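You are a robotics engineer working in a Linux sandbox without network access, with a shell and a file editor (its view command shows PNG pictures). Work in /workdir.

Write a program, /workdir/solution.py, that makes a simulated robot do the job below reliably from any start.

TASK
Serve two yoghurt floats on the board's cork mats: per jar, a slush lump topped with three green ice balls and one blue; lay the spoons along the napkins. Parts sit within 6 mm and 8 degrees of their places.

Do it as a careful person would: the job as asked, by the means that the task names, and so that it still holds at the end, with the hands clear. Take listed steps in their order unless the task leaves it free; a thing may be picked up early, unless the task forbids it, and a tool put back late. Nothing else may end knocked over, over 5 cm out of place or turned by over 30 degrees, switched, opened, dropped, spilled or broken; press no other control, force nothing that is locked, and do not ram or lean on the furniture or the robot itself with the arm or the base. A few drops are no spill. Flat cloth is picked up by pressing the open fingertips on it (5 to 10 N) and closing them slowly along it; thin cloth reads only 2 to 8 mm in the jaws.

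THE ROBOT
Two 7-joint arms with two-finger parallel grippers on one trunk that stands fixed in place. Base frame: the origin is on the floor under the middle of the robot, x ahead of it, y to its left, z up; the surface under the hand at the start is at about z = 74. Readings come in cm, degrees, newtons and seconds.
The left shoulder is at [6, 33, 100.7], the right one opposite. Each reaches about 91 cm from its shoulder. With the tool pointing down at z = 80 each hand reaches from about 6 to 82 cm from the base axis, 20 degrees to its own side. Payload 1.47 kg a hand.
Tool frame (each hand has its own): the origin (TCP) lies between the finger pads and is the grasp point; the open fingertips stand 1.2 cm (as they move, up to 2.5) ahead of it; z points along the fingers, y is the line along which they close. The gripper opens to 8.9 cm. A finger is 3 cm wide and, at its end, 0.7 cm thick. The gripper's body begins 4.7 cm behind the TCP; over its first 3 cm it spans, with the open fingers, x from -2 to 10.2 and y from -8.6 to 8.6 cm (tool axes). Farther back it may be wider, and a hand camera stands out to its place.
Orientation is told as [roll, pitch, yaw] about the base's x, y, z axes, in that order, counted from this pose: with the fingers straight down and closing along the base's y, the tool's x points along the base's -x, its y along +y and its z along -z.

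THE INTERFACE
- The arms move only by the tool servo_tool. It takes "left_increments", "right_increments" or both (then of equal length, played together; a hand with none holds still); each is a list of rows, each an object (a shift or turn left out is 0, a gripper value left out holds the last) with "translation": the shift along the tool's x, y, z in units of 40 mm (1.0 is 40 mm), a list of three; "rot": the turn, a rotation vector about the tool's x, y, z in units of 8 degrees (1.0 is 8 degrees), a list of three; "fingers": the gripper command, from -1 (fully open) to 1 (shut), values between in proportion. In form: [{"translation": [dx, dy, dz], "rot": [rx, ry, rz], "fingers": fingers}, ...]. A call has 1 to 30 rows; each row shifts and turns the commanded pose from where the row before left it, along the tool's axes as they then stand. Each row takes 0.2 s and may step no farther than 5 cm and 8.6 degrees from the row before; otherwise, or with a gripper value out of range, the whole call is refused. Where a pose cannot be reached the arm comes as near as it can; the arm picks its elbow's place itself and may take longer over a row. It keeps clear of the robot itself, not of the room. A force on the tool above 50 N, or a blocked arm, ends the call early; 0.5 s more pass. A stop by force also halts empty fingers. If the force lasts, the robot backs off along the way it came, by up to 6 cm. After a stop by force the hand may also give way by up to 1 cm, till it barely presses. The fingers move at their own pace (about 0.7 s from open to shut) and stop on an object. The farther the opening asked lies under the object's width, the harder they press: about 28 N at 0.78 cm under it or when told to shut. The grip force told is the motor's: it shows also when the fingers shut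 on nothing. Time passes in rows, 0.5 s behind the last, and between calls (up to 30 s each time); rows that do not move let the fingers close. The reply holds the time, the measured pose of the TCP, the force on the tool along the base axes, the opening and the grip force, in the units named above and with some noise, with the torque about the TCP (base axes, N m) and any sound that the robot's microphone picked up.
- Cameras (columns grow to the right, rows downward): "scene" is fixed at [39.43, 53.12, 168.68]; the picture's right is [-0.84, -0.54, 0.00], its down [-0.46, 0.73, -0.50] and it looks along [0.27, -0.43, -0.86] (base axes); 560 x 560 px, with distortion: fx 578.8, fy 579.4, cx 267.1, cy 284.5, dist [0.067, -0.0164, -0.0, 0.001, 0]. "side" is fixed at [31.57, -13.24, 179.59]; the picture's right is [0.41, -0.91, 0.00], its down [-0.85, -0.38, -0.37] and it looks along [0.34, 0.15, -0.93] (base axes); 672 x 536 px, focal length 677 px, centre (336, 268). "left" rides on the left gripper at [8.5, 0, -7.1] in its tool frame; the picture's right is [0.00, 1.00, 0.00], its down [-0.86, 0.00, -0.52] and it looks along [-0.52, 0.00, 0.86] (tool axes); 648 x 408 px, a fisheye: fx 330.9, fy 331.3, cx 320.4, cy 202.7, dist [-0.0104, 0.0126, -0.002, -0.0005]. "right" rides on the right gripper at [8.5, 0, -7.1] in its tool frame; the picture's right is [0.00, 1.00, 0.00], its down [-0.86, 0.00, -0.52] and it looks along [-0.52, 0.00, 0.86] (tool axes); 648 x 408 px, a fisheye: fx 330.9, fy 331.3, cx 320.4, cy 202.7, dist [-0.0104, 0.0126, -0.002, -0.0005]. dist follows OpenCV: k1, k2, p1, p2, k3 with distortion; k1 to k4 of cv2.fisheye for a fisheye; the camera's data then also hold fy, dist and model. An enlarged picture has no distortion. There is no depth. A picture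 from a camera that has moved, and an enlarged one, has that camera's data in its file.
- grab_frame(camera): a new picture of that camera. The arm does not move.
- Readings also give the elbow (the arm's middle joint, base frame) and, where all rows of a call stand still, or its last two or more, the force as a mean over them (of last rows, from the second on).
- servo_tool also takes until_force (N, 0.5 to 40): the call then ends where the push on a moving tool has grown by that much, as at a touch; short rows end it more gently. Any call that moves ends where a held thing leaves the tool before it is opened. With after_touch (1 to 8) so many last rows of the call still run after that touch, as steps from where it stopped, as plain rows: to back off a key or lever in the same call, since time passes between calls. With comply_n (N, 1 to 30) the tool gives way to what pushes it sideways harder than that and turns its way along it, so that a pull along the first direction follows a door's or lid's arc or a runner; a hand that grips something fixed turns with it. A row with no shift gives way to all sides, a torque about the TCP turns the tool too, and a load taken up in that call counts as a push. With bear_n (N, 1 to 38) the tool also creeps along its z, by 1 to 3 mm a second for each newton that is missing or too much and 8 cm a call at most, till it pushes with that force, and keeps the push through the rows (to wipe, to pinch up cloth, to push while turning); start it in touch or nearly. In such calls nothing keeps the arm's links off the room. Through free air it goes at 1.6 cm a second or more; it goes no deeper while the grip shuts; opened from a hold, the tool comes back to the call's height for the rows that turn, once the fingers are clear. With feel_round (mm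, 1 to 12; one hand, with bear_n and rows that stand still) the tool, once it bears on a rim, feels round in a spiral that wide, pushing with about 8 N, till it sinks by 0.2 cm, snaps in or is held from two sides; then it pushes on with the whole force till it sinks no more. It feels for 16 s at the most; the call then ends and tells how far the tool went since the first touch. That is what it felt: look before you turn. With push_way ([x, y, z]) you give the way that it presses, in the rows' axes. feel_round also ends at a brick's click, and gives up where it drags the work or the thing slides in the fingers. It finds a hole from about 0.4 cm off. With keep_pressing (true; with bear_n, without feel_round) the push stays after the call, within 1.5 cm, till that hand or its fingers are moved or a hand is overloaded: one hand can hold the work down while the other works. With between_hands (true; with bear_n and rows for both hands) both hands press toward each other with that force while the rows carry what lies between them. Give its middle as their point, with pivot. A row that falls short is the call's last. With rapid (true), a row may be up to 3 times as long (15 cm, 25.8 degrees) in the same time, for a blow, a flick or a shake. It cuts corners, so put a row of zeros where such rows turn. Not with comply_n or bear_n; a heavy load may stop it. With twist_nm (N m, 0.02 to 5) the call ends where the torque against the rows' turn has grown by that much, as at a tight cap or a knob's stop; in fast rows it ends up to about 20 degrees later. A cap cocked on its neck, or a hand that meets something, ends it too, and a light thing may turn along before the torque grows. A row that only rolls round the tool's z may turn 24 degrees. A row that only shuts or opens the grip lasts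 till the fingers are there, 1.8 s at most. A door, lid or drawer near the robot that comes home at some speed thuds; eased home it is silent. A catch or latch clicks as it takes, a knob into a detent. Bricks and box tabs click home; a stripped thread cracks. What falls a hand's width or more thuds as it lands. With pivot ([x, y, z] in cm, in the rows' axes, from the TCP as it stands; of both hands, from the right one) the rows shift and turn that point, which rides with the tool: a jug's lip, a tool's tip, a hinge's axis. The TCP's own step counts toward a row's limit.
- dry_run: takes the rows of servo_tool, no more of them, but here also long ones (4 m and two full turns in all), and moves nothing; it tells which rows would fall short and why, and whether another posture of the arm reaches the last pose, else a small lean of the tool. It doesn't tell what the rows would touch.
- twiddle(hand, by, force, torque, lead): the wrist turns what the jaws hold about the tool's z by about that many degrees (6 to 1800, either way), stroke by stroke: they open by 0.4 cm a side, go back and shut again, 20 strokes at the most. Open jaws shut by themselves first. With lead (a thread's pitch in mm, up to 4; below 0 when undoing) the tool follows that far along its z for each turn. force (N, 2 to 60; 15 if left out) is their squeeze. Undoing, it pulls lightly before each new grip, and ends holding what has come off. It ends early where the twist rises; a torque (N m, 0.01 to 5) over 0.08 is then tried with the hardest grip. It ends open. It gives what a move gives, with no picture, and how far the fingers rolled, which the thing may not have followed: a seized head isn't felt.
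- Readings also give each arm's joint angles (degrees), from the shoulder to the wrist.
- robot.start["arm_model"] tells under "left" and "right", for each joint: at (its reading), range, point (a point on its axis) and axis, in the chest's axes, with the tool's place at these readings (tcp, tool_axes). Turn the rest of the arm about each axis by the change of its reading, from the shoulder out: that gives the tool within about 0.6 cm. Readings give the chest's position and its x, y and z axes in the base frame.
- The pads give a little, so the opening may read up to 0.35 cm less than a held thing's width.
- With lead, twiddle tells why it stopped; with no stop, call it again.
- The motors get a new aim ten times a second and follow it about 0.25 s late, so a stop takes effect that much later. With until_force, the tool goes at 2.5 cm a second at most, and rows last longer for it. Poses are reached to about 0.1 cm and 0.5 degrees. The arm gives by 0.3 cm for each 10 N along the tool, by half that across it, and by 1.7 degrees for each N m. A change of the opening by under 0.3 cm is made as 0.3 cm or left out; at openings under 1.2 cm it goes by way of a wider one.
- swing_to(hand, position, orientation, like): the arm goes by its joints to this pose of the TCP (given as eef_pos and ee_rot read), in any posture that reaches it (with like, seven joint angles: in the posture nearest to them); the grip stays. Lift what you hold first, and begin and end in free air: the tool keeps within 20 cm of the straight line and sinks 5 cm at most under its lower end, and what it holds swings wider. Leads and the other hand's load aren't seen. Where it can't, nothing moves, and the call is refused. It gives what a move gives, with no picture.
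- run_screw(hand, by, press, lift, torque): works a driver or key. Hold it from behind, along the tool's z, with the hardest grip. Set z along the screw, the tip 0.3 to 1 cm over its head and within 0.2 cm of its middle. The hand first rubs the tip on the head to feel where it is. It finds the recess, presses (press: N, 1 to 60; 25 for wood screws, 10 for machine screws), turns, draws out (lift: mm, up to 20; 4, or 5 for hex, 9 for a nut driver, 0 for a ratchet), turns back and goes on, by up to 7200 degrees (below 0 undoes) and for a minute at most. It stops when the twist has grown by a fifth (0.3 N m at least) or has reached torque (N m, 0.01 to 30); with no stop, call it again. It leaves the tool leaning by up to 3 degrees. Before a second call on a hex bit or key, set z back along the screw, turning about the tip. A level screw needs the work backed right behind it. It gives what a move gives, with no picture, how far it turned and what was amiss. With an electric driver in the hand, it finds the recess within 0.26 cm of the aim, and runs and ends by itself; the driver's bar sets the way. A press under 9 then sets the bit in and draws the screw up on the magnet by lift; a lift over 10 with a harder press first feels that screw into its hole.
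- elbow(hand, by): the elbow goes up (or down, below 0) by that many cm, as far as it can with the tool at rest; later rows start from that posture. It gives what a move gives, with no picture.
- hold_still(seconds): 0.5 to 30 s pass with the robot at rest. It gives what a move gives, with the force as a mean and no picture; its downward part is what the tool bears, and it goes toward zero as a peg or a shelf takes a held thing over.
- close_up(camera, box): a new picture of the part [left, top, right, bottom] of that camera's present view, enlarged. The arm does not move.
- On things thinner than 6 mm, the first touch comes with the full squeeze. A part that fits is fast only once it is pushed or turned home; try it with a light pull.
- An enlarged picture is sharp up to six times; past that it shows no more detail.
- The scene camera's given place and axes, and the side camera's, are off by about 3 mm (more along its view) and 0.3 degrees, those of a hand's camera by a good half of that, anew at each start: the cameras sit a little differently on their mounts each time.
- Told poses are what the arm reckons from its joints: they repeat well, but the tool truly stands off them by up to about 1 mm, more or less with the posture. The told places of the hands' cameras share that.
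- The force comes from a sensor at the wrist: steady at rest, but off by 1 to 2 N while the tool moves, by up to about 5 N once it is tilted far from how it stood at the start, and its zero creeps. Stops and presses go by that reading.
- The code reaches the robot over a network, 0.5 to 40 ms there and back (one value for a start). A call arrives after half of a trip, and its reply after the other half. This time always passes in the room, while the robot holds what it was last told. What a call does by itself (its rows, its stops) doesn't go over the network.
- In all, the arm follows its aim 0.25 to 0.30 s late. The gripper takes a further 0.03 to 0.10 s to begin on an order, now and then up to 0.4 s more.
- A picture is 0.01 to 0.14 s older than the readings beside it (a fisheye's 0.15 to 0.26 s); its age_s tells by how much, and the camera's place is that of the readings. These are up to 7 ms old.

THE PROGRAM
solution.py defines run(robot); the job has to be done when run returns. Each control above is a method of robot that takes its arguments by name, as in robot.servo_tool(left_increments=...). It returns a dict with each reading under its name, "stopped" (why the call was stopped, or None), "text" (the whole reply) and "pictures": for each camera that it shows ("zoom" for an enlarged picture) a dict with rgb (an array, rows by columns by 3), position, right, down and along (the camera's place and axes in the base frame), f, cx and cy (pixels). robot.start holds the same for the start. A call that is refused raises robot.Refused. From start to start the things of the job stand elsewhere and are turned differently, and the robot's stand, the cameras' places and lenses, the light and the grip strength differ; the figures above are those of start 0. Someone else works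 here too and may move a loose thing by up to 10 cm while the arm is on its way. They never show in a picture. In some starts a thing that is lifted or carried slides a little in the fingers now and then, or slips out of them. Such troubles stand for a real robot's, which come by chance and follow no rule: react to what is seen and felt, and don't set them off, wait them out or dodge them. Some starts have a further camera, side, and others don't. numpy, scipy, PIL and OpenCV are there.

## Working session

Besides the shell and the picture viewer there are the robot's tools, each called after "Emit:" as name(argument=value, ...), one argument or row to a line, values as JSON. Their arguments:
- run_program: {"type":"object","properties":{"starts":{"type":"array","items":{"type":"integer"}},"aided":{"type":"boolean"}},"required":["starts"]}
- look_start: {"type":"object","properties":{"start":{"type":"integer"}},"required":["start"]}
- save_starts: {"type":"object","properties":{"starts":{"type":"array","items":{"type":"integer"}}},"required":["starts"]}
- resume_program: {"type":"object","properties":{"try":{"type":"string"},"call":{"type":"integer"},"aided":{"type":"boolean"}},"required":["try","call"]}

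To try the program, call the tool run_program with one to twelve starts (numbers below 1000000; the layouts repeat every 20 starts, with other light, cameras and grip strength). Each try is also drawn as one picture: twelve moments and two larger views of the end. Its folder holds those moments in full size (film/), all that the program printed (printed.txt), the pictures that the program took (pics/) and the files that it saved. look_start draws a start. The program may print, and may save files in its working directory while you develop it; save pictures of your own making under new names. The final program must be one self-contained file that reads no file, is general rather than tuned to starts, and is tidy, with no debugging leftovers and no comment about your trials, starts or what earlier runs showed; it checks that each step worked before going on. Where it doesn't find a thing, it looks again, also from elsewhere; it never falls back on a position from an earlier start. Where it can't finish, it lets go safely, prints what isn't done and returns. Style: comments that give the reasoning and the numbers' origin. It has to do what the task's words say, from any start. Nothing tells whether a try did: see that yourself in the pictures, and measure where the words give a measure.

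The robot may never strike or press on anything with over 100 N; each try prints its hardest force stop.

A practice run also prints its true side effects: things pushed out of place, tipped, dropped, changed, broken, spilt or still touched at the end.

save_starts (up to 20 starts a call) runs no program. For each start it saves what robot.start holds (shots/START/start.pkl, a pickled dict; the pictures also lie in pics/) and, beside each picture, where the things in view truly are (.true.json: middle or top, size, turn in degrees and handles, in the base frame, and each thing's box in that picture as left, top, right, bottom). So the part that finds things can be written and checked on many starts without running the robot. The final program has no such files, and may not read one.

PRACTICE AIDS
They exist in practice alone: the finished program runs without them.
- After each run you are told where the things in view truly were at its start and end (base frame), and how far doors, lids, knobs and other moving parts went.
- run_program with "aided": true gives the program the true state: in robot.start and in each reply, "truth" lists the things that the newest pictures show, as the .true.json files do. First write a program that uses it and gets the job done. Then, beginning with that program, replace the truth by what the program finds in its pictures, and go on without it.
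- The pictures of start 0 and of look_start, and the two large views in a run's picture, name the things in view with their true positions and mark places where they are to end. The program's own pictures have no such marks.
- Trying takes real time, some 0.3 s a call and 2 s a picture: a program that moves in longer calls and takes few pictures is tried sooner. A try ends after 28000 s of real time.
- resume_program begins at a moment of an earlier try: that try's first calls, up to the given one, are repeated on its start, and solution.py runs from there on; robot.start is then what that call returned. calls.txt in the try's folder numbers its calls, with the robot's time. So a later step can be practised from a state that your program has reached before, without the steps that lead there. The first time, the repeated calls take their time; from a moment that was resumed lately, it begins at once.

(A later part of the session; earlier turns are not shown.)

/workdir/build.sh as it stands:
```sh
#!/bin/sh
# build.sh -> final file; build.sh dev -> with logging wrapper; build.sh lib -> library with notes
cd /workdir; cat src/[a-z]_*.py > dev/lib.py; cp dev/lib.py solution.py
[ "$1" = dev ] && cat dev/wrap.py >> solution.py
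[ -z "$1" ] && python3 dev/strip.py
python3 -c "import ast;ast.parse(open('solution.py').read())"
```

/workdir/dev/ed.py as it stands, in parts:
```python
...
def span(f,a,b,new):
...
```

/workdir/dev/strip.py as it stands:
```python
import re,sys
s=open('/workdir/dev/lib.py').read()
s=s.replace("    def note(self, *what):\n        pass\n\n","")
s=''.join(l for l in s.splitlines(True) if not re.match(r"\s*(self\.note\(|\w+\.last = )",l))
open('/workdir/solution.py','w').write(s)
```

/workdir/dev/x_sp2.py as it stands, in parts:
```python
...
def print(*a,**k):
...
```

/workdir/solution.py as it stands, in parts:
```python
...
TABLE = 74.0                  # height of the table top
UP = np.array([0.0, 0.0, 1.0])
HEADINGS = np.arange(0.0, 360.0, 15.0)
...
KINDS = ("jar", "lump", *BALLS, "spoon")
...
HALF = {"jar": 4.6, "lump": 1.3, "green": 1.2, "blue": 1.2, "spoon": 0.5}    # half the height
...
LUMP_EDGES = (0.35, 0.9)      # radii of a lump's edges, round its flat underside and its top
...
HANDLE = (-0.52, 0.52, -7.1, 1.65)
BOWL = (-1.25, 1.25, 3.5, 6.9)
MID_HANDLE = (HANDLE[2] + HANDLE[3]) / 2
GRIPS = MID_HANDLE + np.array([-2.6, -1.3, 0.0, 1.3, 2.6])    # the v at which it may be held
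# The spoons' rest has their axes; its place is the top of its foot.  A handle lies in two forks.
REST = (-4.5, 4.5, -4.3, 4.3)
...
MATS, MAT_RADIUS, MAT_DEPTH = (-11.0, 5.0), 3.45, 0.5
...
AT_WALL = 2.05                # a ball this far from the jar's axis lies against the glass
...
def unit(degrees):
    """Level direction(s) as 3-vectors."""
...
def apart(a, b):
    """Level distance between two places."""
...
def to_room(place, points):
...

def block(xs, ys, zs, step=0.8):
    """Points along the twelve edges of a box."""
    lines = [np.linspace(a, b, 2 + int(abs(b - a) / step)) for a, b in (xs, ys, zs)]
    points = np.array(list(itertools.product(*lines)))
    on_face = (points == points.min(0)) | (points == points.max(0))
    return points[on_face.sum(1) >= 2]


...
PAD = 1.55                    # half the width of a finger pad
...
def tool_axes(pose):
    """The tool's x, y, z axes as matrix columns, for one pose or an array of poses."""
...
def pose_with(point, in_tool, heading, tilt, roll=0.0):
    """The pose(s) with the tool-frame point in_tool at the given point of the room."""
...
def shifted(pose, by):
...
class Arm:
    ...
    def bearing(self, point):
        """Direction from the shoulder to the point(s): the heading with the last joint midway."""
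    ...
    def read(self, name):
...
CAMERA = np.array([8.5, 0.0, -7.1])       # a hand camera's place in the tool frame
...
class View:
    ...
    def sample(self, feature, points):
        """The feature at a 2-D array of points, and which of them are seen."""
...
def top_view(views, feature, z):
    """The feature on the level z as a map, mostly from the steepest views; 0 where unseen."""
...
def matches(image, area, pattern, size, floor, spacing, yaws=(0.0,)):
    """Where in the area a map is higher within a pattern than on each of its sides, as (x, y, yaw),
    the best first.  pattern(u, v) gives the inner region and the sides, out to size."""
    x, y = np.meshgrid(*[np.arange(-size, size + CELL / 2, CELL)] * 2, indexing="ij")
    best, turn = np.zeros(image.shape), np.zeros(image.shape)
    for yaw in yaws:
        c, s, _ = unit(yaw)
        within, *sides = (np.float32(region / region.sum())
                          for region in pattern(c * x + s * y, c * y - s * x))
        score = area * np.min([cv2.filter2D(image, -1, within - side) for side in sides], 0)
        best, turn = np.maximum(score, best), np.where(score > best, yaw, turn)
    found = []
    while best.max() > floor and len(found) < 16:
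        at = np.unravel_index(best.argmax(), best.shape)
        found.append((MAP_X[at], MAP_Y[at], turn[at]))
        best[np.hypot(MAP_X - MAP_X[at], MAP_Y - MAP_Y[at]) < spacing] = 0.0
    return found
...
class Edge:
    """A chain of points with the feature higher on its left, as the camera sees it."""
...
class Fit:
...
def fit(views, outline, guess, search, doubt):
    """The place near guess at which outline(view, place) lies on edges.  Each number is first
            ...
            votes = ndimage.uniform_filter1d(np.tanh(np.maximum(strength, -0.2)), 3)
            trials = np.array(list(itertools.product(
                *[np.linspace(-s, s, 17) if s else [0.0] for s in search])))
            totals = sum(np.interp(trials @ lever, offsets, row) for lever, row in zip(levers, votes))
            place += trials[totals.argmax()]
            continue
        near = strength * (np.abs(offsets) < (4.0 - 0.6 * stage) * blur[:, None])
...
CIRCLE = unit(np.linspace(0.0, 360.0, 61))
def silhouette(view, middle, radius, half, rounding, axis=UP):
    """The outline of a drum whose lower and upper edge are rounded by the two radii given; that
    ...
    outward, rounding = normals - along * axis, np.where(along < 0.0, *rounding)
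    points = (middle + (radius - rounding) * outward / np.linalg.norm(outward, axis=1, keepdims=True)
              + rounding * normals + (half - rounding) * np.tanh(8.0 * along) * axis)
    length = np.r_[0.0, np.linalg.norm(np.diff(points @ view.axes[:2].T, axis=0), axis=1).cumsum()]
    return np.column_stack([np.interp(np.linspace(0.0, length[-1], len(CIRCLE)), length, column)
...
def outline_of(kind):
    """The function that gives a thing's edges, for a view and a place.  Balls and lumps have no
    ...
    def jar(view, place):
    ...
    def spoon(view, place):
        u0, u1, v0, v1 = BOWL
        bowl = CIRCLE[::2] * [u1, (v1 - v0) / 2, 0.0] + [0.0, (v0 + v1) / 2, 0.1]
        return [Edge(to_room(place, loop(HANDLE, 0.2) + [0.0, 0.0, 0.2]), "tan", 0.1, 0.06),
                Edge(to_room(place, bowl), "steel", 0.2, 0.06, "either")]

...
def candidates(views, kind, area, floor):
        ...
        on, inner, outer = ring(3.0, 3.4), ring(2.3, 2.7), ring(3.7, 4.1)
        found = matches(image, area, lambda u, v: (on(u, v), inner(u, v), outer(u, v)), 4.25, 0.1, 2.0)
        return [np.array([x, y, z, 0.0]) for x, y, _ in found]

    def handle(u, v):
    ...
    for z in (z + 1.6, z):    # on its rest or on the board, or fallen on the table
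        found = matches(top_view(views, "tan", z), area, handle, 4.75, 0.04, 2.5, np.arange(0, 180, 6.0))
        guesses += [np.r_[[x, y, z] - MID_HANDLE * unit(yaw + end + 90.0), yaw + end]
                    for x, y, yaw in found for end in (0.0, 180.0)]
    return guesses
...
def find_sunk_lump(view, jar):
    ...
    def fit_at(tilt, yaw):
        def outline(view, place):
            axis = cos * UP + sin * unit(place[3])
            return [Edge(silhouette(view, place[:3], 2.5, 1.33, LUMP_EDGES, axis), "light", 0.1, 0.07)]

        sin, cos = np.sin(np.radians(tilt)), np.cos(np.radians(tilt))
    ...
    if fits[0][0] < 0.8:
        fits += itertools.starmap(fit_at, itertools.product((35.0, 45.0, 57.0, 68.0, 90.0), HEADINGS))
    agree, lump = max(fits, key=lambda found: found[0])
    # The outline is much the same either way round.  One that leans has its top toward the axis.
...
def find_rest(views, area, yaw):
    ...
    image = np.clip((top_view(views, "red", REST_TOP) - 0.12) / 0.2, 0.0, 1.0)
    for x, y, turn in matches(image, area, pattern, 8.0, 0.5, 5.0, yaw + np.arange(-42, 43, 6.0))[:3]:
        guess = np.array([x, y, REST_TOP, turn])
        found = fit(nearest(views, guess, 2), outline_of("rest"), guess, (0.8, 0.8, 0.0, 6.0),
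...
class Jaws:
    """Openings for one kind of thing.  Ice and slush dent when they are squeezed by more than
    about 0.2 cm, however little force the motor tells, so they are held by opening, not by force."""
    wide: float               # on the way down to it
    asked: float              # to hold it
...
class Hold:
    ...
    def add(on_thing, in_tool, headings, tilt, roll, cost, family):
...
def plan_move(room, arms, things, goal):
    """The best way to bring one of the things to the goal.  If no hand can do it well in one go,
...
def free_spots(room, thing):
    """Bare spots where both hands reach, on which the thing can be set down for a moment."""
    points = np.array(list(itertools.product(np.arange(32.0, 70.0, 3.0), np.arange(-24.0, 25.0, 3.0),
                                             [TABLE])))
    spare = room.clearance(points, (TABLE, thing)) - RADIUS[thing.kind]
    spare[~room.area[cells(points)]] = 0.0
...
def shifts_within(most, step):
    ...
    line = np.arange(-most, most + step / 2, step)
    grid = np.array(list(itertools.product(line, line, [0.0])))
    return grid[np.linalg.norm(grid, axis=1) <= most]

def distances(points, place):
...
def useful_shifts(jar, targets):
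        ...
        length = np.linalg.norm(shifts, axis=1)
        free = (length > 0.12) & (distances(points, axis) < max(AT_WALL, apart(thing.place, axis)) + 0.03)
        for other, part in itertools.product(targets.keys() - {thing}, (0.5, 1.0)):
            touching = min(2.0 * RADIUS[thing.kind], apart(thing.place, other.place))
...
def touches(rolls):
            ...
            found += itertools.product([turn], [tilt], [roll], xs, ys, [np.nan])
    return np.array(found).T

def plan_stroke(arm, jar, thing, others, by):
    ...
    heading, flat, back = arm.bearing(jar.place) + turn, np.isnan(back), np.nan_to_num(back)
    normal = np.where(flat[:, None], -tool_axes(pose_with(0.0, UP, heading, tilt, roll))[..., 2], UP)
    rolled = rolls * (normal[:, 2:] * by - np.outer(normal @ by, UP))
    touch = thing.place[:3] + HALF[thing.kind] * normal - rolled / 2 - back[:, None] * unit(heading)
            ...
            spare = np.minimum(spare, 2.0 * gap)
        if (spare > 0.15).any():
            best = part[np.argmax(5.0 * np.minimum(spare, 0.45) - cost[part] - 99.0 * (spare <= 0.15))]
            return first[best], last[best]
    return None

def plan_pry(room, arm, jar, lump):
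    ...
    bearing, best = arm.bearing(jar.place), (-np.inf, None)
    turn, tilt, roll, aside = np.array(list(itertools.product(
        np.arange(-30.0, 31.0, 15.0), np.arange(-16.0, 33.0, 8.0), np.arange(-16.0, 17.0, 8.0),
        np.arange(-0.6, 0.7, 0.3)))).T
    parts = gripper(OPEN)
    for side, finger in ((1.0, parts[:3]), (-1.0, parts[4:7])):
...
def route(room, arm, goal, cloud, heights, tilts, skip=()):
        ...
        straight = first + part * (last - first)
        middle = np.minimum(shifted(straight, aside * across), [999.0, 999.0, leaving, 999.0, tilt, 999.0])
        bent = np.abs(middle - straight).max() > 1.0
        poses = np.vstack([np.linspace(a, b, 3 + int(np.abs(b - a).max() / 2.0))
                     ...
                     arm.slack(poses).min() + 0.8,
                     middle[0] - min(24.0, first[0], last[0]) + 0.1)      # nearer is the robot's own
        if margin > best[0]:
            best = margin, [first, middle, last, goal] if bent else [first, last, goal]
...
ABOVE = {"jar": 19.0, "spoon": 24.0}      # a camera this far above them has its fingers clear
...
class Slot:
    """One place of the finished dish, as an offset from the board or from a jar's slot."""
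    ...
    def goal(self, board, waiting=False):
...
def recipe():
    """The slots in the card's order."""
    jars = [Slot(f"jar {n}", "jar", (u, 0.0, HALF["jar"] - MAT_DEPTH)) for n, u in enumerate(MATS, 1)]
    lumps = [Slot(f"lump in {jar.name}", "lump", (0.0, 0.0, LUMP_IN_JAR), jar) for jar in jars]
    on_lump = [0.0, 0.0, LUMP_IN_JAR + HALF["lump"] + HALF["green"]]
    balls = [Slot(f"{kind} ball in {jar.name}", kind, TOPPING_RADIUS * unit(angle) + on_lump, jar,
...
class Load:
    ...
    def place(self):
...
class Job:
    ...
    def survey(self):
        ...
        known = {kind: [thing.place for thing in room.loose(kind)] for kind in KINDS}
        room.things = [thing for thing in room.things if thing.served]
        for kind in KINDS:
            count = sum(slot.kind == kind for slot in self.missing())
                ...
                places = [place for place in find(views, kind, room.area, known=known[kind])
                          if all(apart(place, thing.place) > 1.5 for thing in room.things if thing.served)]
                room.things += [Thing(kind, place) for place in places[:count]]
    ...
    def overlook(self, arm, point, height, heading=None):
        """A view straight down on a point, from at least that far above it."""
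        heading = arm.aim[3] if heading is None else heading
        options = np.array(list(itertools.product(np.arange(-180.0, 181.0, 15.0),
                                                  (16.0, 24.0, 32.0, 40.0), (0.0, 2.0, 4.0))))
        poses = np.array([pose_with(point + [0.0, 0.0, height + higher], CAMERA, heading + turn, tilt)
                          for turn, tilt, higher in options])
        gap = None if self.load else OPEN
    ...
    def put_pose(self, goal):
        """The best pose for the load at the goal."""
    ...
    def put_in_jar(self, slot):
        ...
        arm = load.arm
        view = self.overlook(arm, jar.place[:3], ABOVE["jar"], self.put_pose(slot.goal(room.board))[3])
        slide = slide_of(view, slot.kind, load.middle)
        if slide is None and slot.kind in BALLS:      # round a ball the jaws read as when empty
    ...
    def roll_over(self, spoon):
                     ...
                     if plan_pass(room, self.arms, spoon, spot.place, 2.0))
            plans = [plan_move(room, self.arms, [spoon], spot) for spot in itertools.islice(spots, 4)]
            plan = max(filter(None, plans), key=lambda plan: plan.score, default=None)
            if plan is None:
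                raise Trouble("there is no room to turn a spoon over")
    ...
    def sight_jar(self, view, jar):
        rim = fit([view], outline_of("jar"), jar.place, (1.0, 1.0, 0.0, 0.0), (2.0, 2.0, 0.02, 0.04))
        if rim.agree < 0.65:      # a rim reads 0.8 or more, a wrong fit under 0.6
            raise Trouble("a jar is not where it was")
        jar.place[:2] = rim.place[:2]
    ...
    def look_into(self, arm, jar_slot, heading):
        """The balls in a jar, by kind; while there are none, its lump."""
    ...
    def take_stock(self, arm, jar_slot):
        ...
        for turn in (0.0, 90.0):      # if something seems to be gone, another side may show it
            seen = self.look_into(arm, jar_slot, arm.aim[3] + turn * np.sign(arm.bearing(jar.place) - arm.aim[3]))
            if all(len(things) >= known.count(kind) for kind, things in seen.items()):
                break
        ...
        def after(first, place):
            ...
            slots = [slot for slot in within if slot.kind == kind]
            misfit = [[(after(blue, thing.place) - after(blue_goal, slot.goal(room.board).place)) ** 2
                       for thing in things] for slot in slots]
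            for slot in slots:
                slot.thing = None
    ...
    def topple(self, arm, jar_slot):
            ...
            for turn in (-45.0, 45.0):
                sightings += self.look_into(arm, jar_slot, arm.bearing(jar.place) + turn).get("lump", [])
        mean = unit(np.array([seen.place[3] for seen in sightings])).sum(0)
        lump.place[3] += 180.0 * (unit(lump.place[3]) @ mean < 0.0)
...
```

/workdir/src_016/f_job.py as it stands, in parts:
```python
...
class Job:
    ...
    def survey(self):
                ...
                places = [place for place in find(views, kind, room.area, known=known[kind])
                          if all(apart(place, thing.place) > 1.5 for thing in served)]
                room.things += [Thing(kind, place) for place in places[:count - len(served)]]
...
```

```bash
cd /workdir && cp -r src src_060 && cat > /tmp/t.py <<'EOF'
import sys;sys.path.insert(0,'dev');from ed import *
sub(C,"""            totals = sum(np.interp(trials @ lever, offsets, row) for lever, row in zip(levers, votes))
""","""            totals = sum(np.interp(trials @ lever, offsets, row)
                         for lever, row in zip(levers, votes))
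""")
sub(C,"""    points = (middle + (radius - rounding) * outward / np.linalg.norm(outward, axis=1, keepdims=True)
              + rounding * normals + (half - rounding) * np.tanh(8.0 * along) * axis)
""","""    outward /= np.linalg.norm(outward, axis=1, keepdims=True)
    points = (middle + (radius - rounding) * outward + rounding * normals
              + (half - rounding) * np.tanh(8.0 * along) * axis)
""")
sub(A,"""BOWL = (-1.25, 1.25, 3.5, 6.9)
""","""BOWL = (-1.25, 1.25, 3.5, 6.9)
BOWL_MIDDLE = np.array([0.0, (BOWL[2] + BOWL[3]) / 2, 0.0])
BOWL_RADII = np.array([BOWL[1], (BOWL[3] - BOWL[2]) / 2, 0.0])
""")
sub(D,"""        u0, u1, v0, v1 = BOWL
        bowl = CIRCLE[::2] * [u1, (v1 - v0) / 2, 0.0] + [0.0, (v0 + v1) / 2, 0.1]
""","""        bowl = BOWL_MIDDLE + BOWL_RADII * CIRCLE[::2] + 0.1 * UP
""")
sub(D,"""    u0, u1, v0, v1 = BOWL
    points = disc * [u1, (v1 - v0) / 2, 0.0] + [0.0, (v0 + v1) / 2, 0.0]
    light = view.sample("light", to_room(spoon, points))[0]
""","""    light = view.sample("light", to_room(spoon, BOWL_MIDDLE + BOWL_RADII * disc))[0]
""")
sub(D,"""        found = matches(image, area, lambda u, v: (on(u, v), inner(u, v), outer(u, v)), 4.25, 0.1, 2.0)
""","""        found = matches(image, area, lambda u, v: (on(u, v), inner(u, v), outer(u, v)),
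                        4.25, 0.1, 2.0)
""")
sub(D,"""        found = matches(top_view(views, "tan", z), area, handle, 4.75, 0.04, 2.5, np.arange(0, 180, 6.0))
""","""        found = matches(top_view(views, "tan", z), area, handle, 4.75, 0.04, 2.5,
                        np.arange(0.0, 180.0, 6.0))
""")
sub(D,"""            return [Edge(silhouette(view, place[:3], 2.5, 1.33, LUMP_EDGES, axis), "light", 0.1, 0.07)]
""","""            points = silhouette(view, place[:3], 2.5, 1.33, LUMP_EDGES, axis)
            return [Edge(points, "light", 0.1, 0.07)]
""")
sub(D,"""        fits += itertools.starmap(fit_at, itertools.product((35.0, 45.0, 57.0, 68.0, 90.0), HEADINGS))
""","""        fits += [fit_at(tilt, yaw) for tilt in (35.0, 45.0, 57.0, 68.0, 90.0) for yaw in HEADINGS]
""")
sub(D,"""    for x, y, turn in matches(image, area, pattern, 8.0, 0.5, 5.0, yaw + np.arange(-42, 43, 6.0))[:3]:
""","""    yaws = yaw + np.arange(-42.0, 43.0, 6.0)
    for x, y, turn in matches(image, area, pattern, 8.0, 0.5, 5.0, yaws)[:3]:
""")
sub(E_,'''    """Openings for one kind of thing.  Ice and slush dent when they are squeezed by more than
    about 0.2 cm, however little force the motor tells, so they are held by opening, not by force."""
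''','''    """Openings for one kind of thing.  Ice and slush dent when they are squeezed by more than
    about 0.2 cm, however little force the motor tells, so they are held by opening alone."""
''')
sub(E_,"""    points = np.array(list(itertools.product(np.arange(32.0, 70.0, 3.0), np.arange(-24.0, 25.0, 3.0),
                                             [TABLE])))
""","""    points = combinations(np.arange(32.0, 70.0, 3.0), np.arange(-24.0, 25.0, 3.0), [TABLE])
""")
sub(E_,"""        free = (length > 0.12) & (distances(points, axis) < max(AT_WALL, apart(thing.place, axis)) + 0.03)
""","""        farthest = max(AT_WALL, apart(thing.place, axis)) + 0.03
        free = (length > 0.12) & (distances(points, axis) < farthest)
""")
span(E_,"    found = []\n    for turn, tilt, roll in itertools.product(np.arange(-135.0","    return np.array(found).T","""    found, xs, ys = [], (-1.2, -0.6, 0.0, 0.6, 1.2), (-0.3, 0.0, 0.3)
    backs = [0.0] if rolls else (0.0, 0.5, 1.0)
    for turn, tilt, roll in combinations(np.arange(-135.0, 136.0, 15.0),
                                         np.arange(-16.0, 33.0, 8.0), np.arange(-24.0, 25.0, 8.0)):
        found += itertools.product([turn], [tilt], [roll], [-PAD * np.sign(tilt)] if tilt else xs,
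                                   [0.7 * np.sign(roll)] if roll else ys, backs)
        if rolls and 0.0 < np.hypot(tilt, roll) < 26.0:
            found += itertools.product([turn], [tilt], [roll], xs, ys, [np.nan])
""")
sub(E_,"""    normal = np.where(flat[:, None], -tool_axes(pose_with(0.0, UP, heading, tilt, roll))[..., 2], UP)
""","""    fingers = tool_axes(pose_with(0.0, UP, heading, tilt, roll))[..., 2]
    normal = np.where(flat[:, None], -fingers, UP)
""")
sub(E_,"""        if (spare > 0.15).any():
            best = part[np.argmax(5.0 * np.minimum(spare, 0.45) - cost[part] - 99.0 * (spare <= 0.15))]
""","""        if (spare > 0.15).any():
            merit = np.where(spare > 0.15, 5.0 * np.minimum(spare, 0.45) - cost[part], -np.inf)
            best = part[merit.argmax()]
""")
sub(E_,"""        middle = np.minimum(shifted(straight, aside * across), [999.0, 999.0, leaving, 999.0, tilt, 999.0])
""","""        middle = shifted(straight, aside * across)
        middle[2], middle[4] = min(middle[2], leaving), min(middle[4], tilt)
""")
sub(E_,"""                     middle[0] - min(24.0, first[0], last[0]) + 0.1)      # nearer is the robot's own
""","""                     middle[0] - min(24.0, first[0], last[0]) + 0.1)      # nearer is the trunk
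""")
sub(E_,"""    grid = np.array(list(itertools.product(line, line, [0.0])))
""","""    grid = combinations(line, line, [0.0])
""")
sub(E_,"""    turn, tilt, roll, aside = np.array(list(itertools.product(
        np.arange(-30.0, 31.0, 15.0), np.arange(-16.0, 33.0, 8.0), np.arange(-16.0, 17.0, 8.0),
        np.arange(-0.6, 0.7, 0.3)))).T
""","""    turn, tilt, roll, aside = combinations(
        np.arange(-30.0, 31.0, 15.0), np.arange(-16.0, 33.0, 8.0), np.arange(-16.0, 17.0, 8.0),
        np.arange(-0.6, 0.7, 0.3)).T
""")
sub(A,"""def block(xs, ys, zs, step=0.8):""",'''def combinations(*choices):
    """Every way to take one number from each of the choices, as the rows of an array."""
    return np.array(list(itertools.product(*choices)))


def block(xs, ys, zs, step=0.8):''')
sub(A,"np.array(list(itertools.product(*lines)))","combinations(*lines)")
sub(C,"""            trials = np.array(list(itertools.product(
                *[np.linspace(-s, s, 17) if s else [0.0] for s in search])))
""","""            trials = combinations(*[np.linspace(-s, s, 17) if s else [0.0] for s in search])
""")
sub(F,"""        options = np.array(list(itertools.product(np.arange(-180.0, 181.0, 15.0),
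                                                  (16.0, 24.0, 32.0, 40.0), (0.0, 2.0, 4.0))))
        poses = np.array([pose_with(point + [0.0, 0.0, height + higher], CAMERA, heading + turn, tilt)
""","""        options = combinations(np.arange(-180.0, 181.0, 15.0), (16.0, 24.0, 32.0, 40.0),
                               (0.0, 2.0, 4.0))
        poses = np.array([pose_with(point + (height + higher) * UP, CAMERA, heading + turn, tilt)
""")
sub(F,"""    jars = [Slot(f"jar {n}", "jar", (u, 0.0, HALF["jar"] - MAT_DEPTH)) for n, u in enumerate(MATS, 1)]
""","""    jars = [Slot(f"jar {n}", "jar", (u, 0.0, HALF["jar"] - MAT_DEPTH))
            for n, u in enumerate(MATS, 1)]
""")
sub(F,"""        room.things = [thing for thing in room.things if thing.served]
        for kind in KINDS:""","""        served = [thing for thing in room.things if thing.served]
        room.things = list(served)
        for kind in KINDS:""")
sub(F,"""if all(apart(place, thing.place) > 1.5 for thing in room.things if thing.served)]""","""if all(apart(place, thing.place) > 1.5 for thing in served)]""")
sub(F,"""        view = self.overlook(arm, jar.place[:3], ABOVE["jar"], self.put_pose(slot.goal(room.board))[3])
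""","""        heading = self.put_pose(slot.goal(room.board))[3]
        view = self.overlook(arm, jar.place[:3], ABOVE["jar"], heading)
""")
sub(F,"""            plans = [plan_move(room, self.arms, [spoon], spot) for spot in itertools.islice(spots, 4)]
""","""            plans = [plan_move(room, self.arms, [spoon], spot)
                     for spot in itertools.islice(spots, 4)]
""")
sub(F,"""        rim = fit([view], outline_of("jar"), jar.place, (1.0, 1.0, 0.0, 0.0), (2.0, 2.0, 0.02, 0.04))
""","""        rim = fit([view], outline_of("jar"), jar.place, (1.0, 1.0, 0.0, 0.0),
                  (2.0, 2.0, 0.02, 0.04))
""")
sub(F,"""            seen = self.look_into(arm, jar_slot, arm.aim[3] + turn * np.sign(arm.bearing(jar.place) - arm.aim[3]))
""","""            roomier = np.sign(arm.bearing(jar.place) - arm.aim[3])
            seen = self.look_into(arm, jar_slot, arm.aim[3] + turn * roomier)
""")
sub(F,"""            misfit = [[(after(blue, thing.place) - after(blue_goal, slot.goal(room.board).place)) ** 2
                       for thing in things] for slot in slots]
""","""            wanted = [after(blue_goal, slot.goal(room.board).place) for slot in slots]
            misfit = np.subtract.outer(wanted, [after(blue, thing.place) for thing in things]) ** 2
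""")
sub(F,"""                sightings += self.look_into(arm, jar_slot, arm.bearing(jar.place) + turn).get("lump", [])
""","""                seen = self.look_into(arm, jar_slot, arm.bearing(jar.place) + turn)
                sightings += seen.get("lump", [])
""")
sub(F,"unit(np.array([seen.place[3] for seen in sightings]))","unit(np.array([sighting.place[3] for sighting in sightings]))")
EOF
python3 /tmp/t.py && ./build.sh && awk 'length>100 {print FNR": "$0}' solution.py; python3 -m pyflakes solution.py 2>&1 | head; cat dev/ev.py; cat dev/wrap.py; ls runs/060* | head -30
```

```text
python3.13: No module named pyflakes
"""ev.py RUN... : final errors from the last truth in log.json"""
from d2 import *
if __name__=='__main__':
  for run in sys.argv[1:]:
    log=json.load(open(run+'/log.json'));out=[];bad=False
    b=[truths(l,'board')[0] for l in log if truths(l,'board')][-1];b[2]=75.7
    for sl in S.recipe():
        g=S.to_room(b,np.array(sl.offset)+(sl.jar.offset if sl.jar else 0))
        for l in log[::-1]:
            c=[t for t in l['truth'] or [] if NAME.get(t['name'])==sl.kind and S.apart(t['centre'],g)<1.5]
            if c:
                t=min(c,key=lambda t:S.apart(t['centre'],g));e=np.linalg.norm(t['centre']-g);a=S.wrap(t['yaw']-b[3])
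                tl=t['tilt'] if sl.kind not in S.BALLS else 0
                out.append(f"{sl.kind[0]}{e:.2f}"+(f"/{a:.0f}" if sl.kind=='spoon' else '')+(f"T{tl}" if tl>3 else ''))
                bad|=e>0.6 or tl>8 or (sl.kind=='spoon' and abs(a)>8);break
        else: out.append(sl.kind[0]+'---');bad=True
    print(run.split('/')[-1],'BAD' if bad else 'ok ',*out)


# dev wrapper
import json, time, traceback
np.set_printoptions(precision=2, suppress=True, linewidth=200)
LOG = []
NOTES = open('notes.txt', 'w')
_init = Trouble.__init__
def _noted(self, *a):
    _init(self, *a)
    if not isinstance(self, OutOfReach): print('TROUBLE', *a, file=NOTES)
Trouble.__init__ = _noted
class DevJob(Job):
    def photo(self, arm):
        arm.settle()
        d = self.robot.grab_frame(camera=arm.hand)
        import inspect
        fr = [f.function for f in inspect.stack()[1:5]]
        LOG.append(dict(hand=arm.hand, pose=arm.aim.tolist(), gap=arm.gap, truth=d.get('truth'), by=fr, t=d.get('time_s'),
                        tuning=[np.array(a).tolist() for a in self.tuning[arm]] if arm in self.tuning else None,
                        load=self.load and [self.load.thing.kind, self.load.middle.tolist(), self.load.hold.heading],
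                        board=None if self.room.board is None else self.room.board.tolist(),
                        slots=[None if s.thing is None else s.thing.place.tolist() for s in self.slots]))
        return View(d["pictures"][arm.hand], arm.aim, arm.gap)
    def note(self, *what):
        print(f"[{len(LOG)} t{self.link.reading['time_s']:.0f}]", *[round(float(w), 2) if isinstance(w, (float, np.floating)) else tuple(map(float, w)) if isinstance(w, tuple) and np.ndim(w[0]) == 0 else w for w in what], file=NOTES, flush=True)
    def survey(self):
        super().survey()
        self.note("survey", self.room.board, [sum(t.kind == k for t in self.room.things) for k in KINDS])
    def take(self, plan):
        super().take(plan)
        self.note("took", plan.thing.place, self.load.middle, plan.arm.gap, plan.arm.read("grip_force"))
    def release(self):
        a = self.load.arm
        self.note("release", a.aim, a.gap, a.read("grip_force"), np.array(a.read("contact_force")))
        super().release()
    def clear_hands(self):
        self.note("clear", *[a.gap for a in self.arms], self.link.reading.get("text", "")[:0])
        super().clear_hands()
_servo = Link.play
def servo(self, rows, gap=None, **o):
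    try: st = _servo(self, rows, gap, **o)
    except OutOfReach:
        print("   short:", *[f'{a.hand} {w[-1].round()} {a.aim.round()} {np.round(a.read("joint angles"))} {a.slack(w[-1]):.1f}' for a, w in rows.items()], [v[-70:] for k, v in self.reading.items() if "out of reach" in k], file=NOTES)
        raise
    snd = [l for l in self.reading["text"].splitlines() if "sound" in l.lower() or "heard" in l.lower()]
    if (st and "until_force" not in o) or snd: print("   servo:", st, snd, self.reading["time_s"], file=NOTES)
    return st
Link.play = servo
_swing = Arm.swing_home
def swing(self):
    print("   swing", self.hand, self.aim, self.read("joint angles"), file=NOTES); _swing(self)
Arm.swing_home = swing
def run(robot):
    try:
        DevJob(robot).run()
    except Exception:
        traceback.print_exc(file=NOTES); print('CRASH', traceback.format_exc()[-300:])
    json.dump(LOG, open('log.json', 'w'))
runs/060_start1014:
calls.txt
film
film.png
log.json
notes.txt
pics
printed.txt
solution.py

runs/060_start1035:
calls.txt
film
film.png
notes.txt
pics
printed.txt
solution.py

runs/060_start1056:
calls.txt
film
film.png
log.json
notes.txt
pics
printed.txt
solution.py

runs/060_start1077:
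```

```bash
cd /workdir && cat > dev/lint.py <<'EOF'
"""poor man's lint: undefined and unused global names, unused locals"""
import ast,builtins,symtable,re
s=open('/workdir/solution.py').read()
top=symtable.symtable(s,'s','exec')
defined={y.get_name() for y in top.get_symbols() if y.is_assigned() or y.is_imported() or y.is_namespace()}
used=set()
def walk(t,path):
    for y in t.get_symbols():
        if y.is_referenced() and (t is top or y.is_global()):
            used.add(y.get_name())
            if y.get_name() not in defined and not hasattr(builtins,y.get_name()): print('undefined',path,y.get_name())
    for c in t.get_children(): walk(c,path+'.'+c.get_name())
walk(top,'')
print('unused globals',defined-used)
for f in ast.walk(ast.parse(s)):
    if isinstance(f,ast.FunctionDef):
        names=[n for n in ast.walk(f) if isinstance(n,ast.Name)]
        un={n.id for n in names if isinstance(n.ctx,ast.Store)}|{a.arg for a in f.args.args}
        un-={n.id for n in names if isinstance(n.ctx,ast.Load)}|{'_','self'}
        if un: print('unused in',f.name,un)
        if len(re.findall(r'\b'+f.name+r'\b',s))<2: print('never called',f.name)
EOF
python3 dev/lint.py; cat dev/m1.py | head -30; ./build.sh lib; timeout 500 python3 dev/m1.py 2>&1 | tail -5; ./build.sh
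```

```text
unused globals {'run'}
unused in jar {'view'}
unused in spoon {'view'}
unused in board {'view'}
unused in rest {'view'}
unused in card {'view'}
from d2 import *
import resource,pickle,faulthandler;faulthandler.enable()
def rss(): return resource.getrusage(resource.RUSAGE_SELF).ru_maxrss//1024
class R: pass
r=R();r.start=pickle.load(open('/workdir/shots/15/start.pkl','rb'));job=S.Job(r);print('base',rss())
log=[]
for f in sorted(glob.glob('/workdir/runs/060_start1035/pics/0[1-9]*.png')):
    p=load(f);A=np.array([p['right'],p['down'],p['along']]).T@np.array([[0,1,0],[-.857,0,-.515],[-.515,0,.857]])
    e=S.Rotation.from_matrix(A*[1,-1,-1]).as_euler('xyz',degrees=True)
    log.append(dict(file=f,hand=f.split('_')[-1][:-4],gap=8.88,pose=np.r_[np.array(p['position'])-A@S.CAMERA,e[2],-e[1],e[0]]))
job.sweep=lambda:sweep(log,0)
for name in ('bare_table','find_card','find_board','find','find_rest'):
    def w(f,name):
        def g(*a,**k):
            t=time.time();o=f(*a,**k);print(name,'%.1fs'%(time.time()-t),rss());return o
        return g
    setattr(S,name,w(getattr(S,name),name))
job.survey();print(job.room.board,[t.kind for t in job.room.things],rss())
p=S.plan_move(job.room,job.arms,job.room.loose('jar'),job.slots[0].goal(job.room.board));print(rss())
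p=S.plan_move(job.room,job.arms,job.room.loose('spoon'),job.slots[-1].goal(job.room.board));print(rss())
find 2.7s 286
find_rest 0.3s 286
[49.33  8.81 75.72 -0.47] ['jar', 'jar', 'lump', 'lump', 'green', 'green', 'green', 'green', 'green', 'green', 'blue', 'blue', 'spoon', 'spoon'] 286
286
286
```

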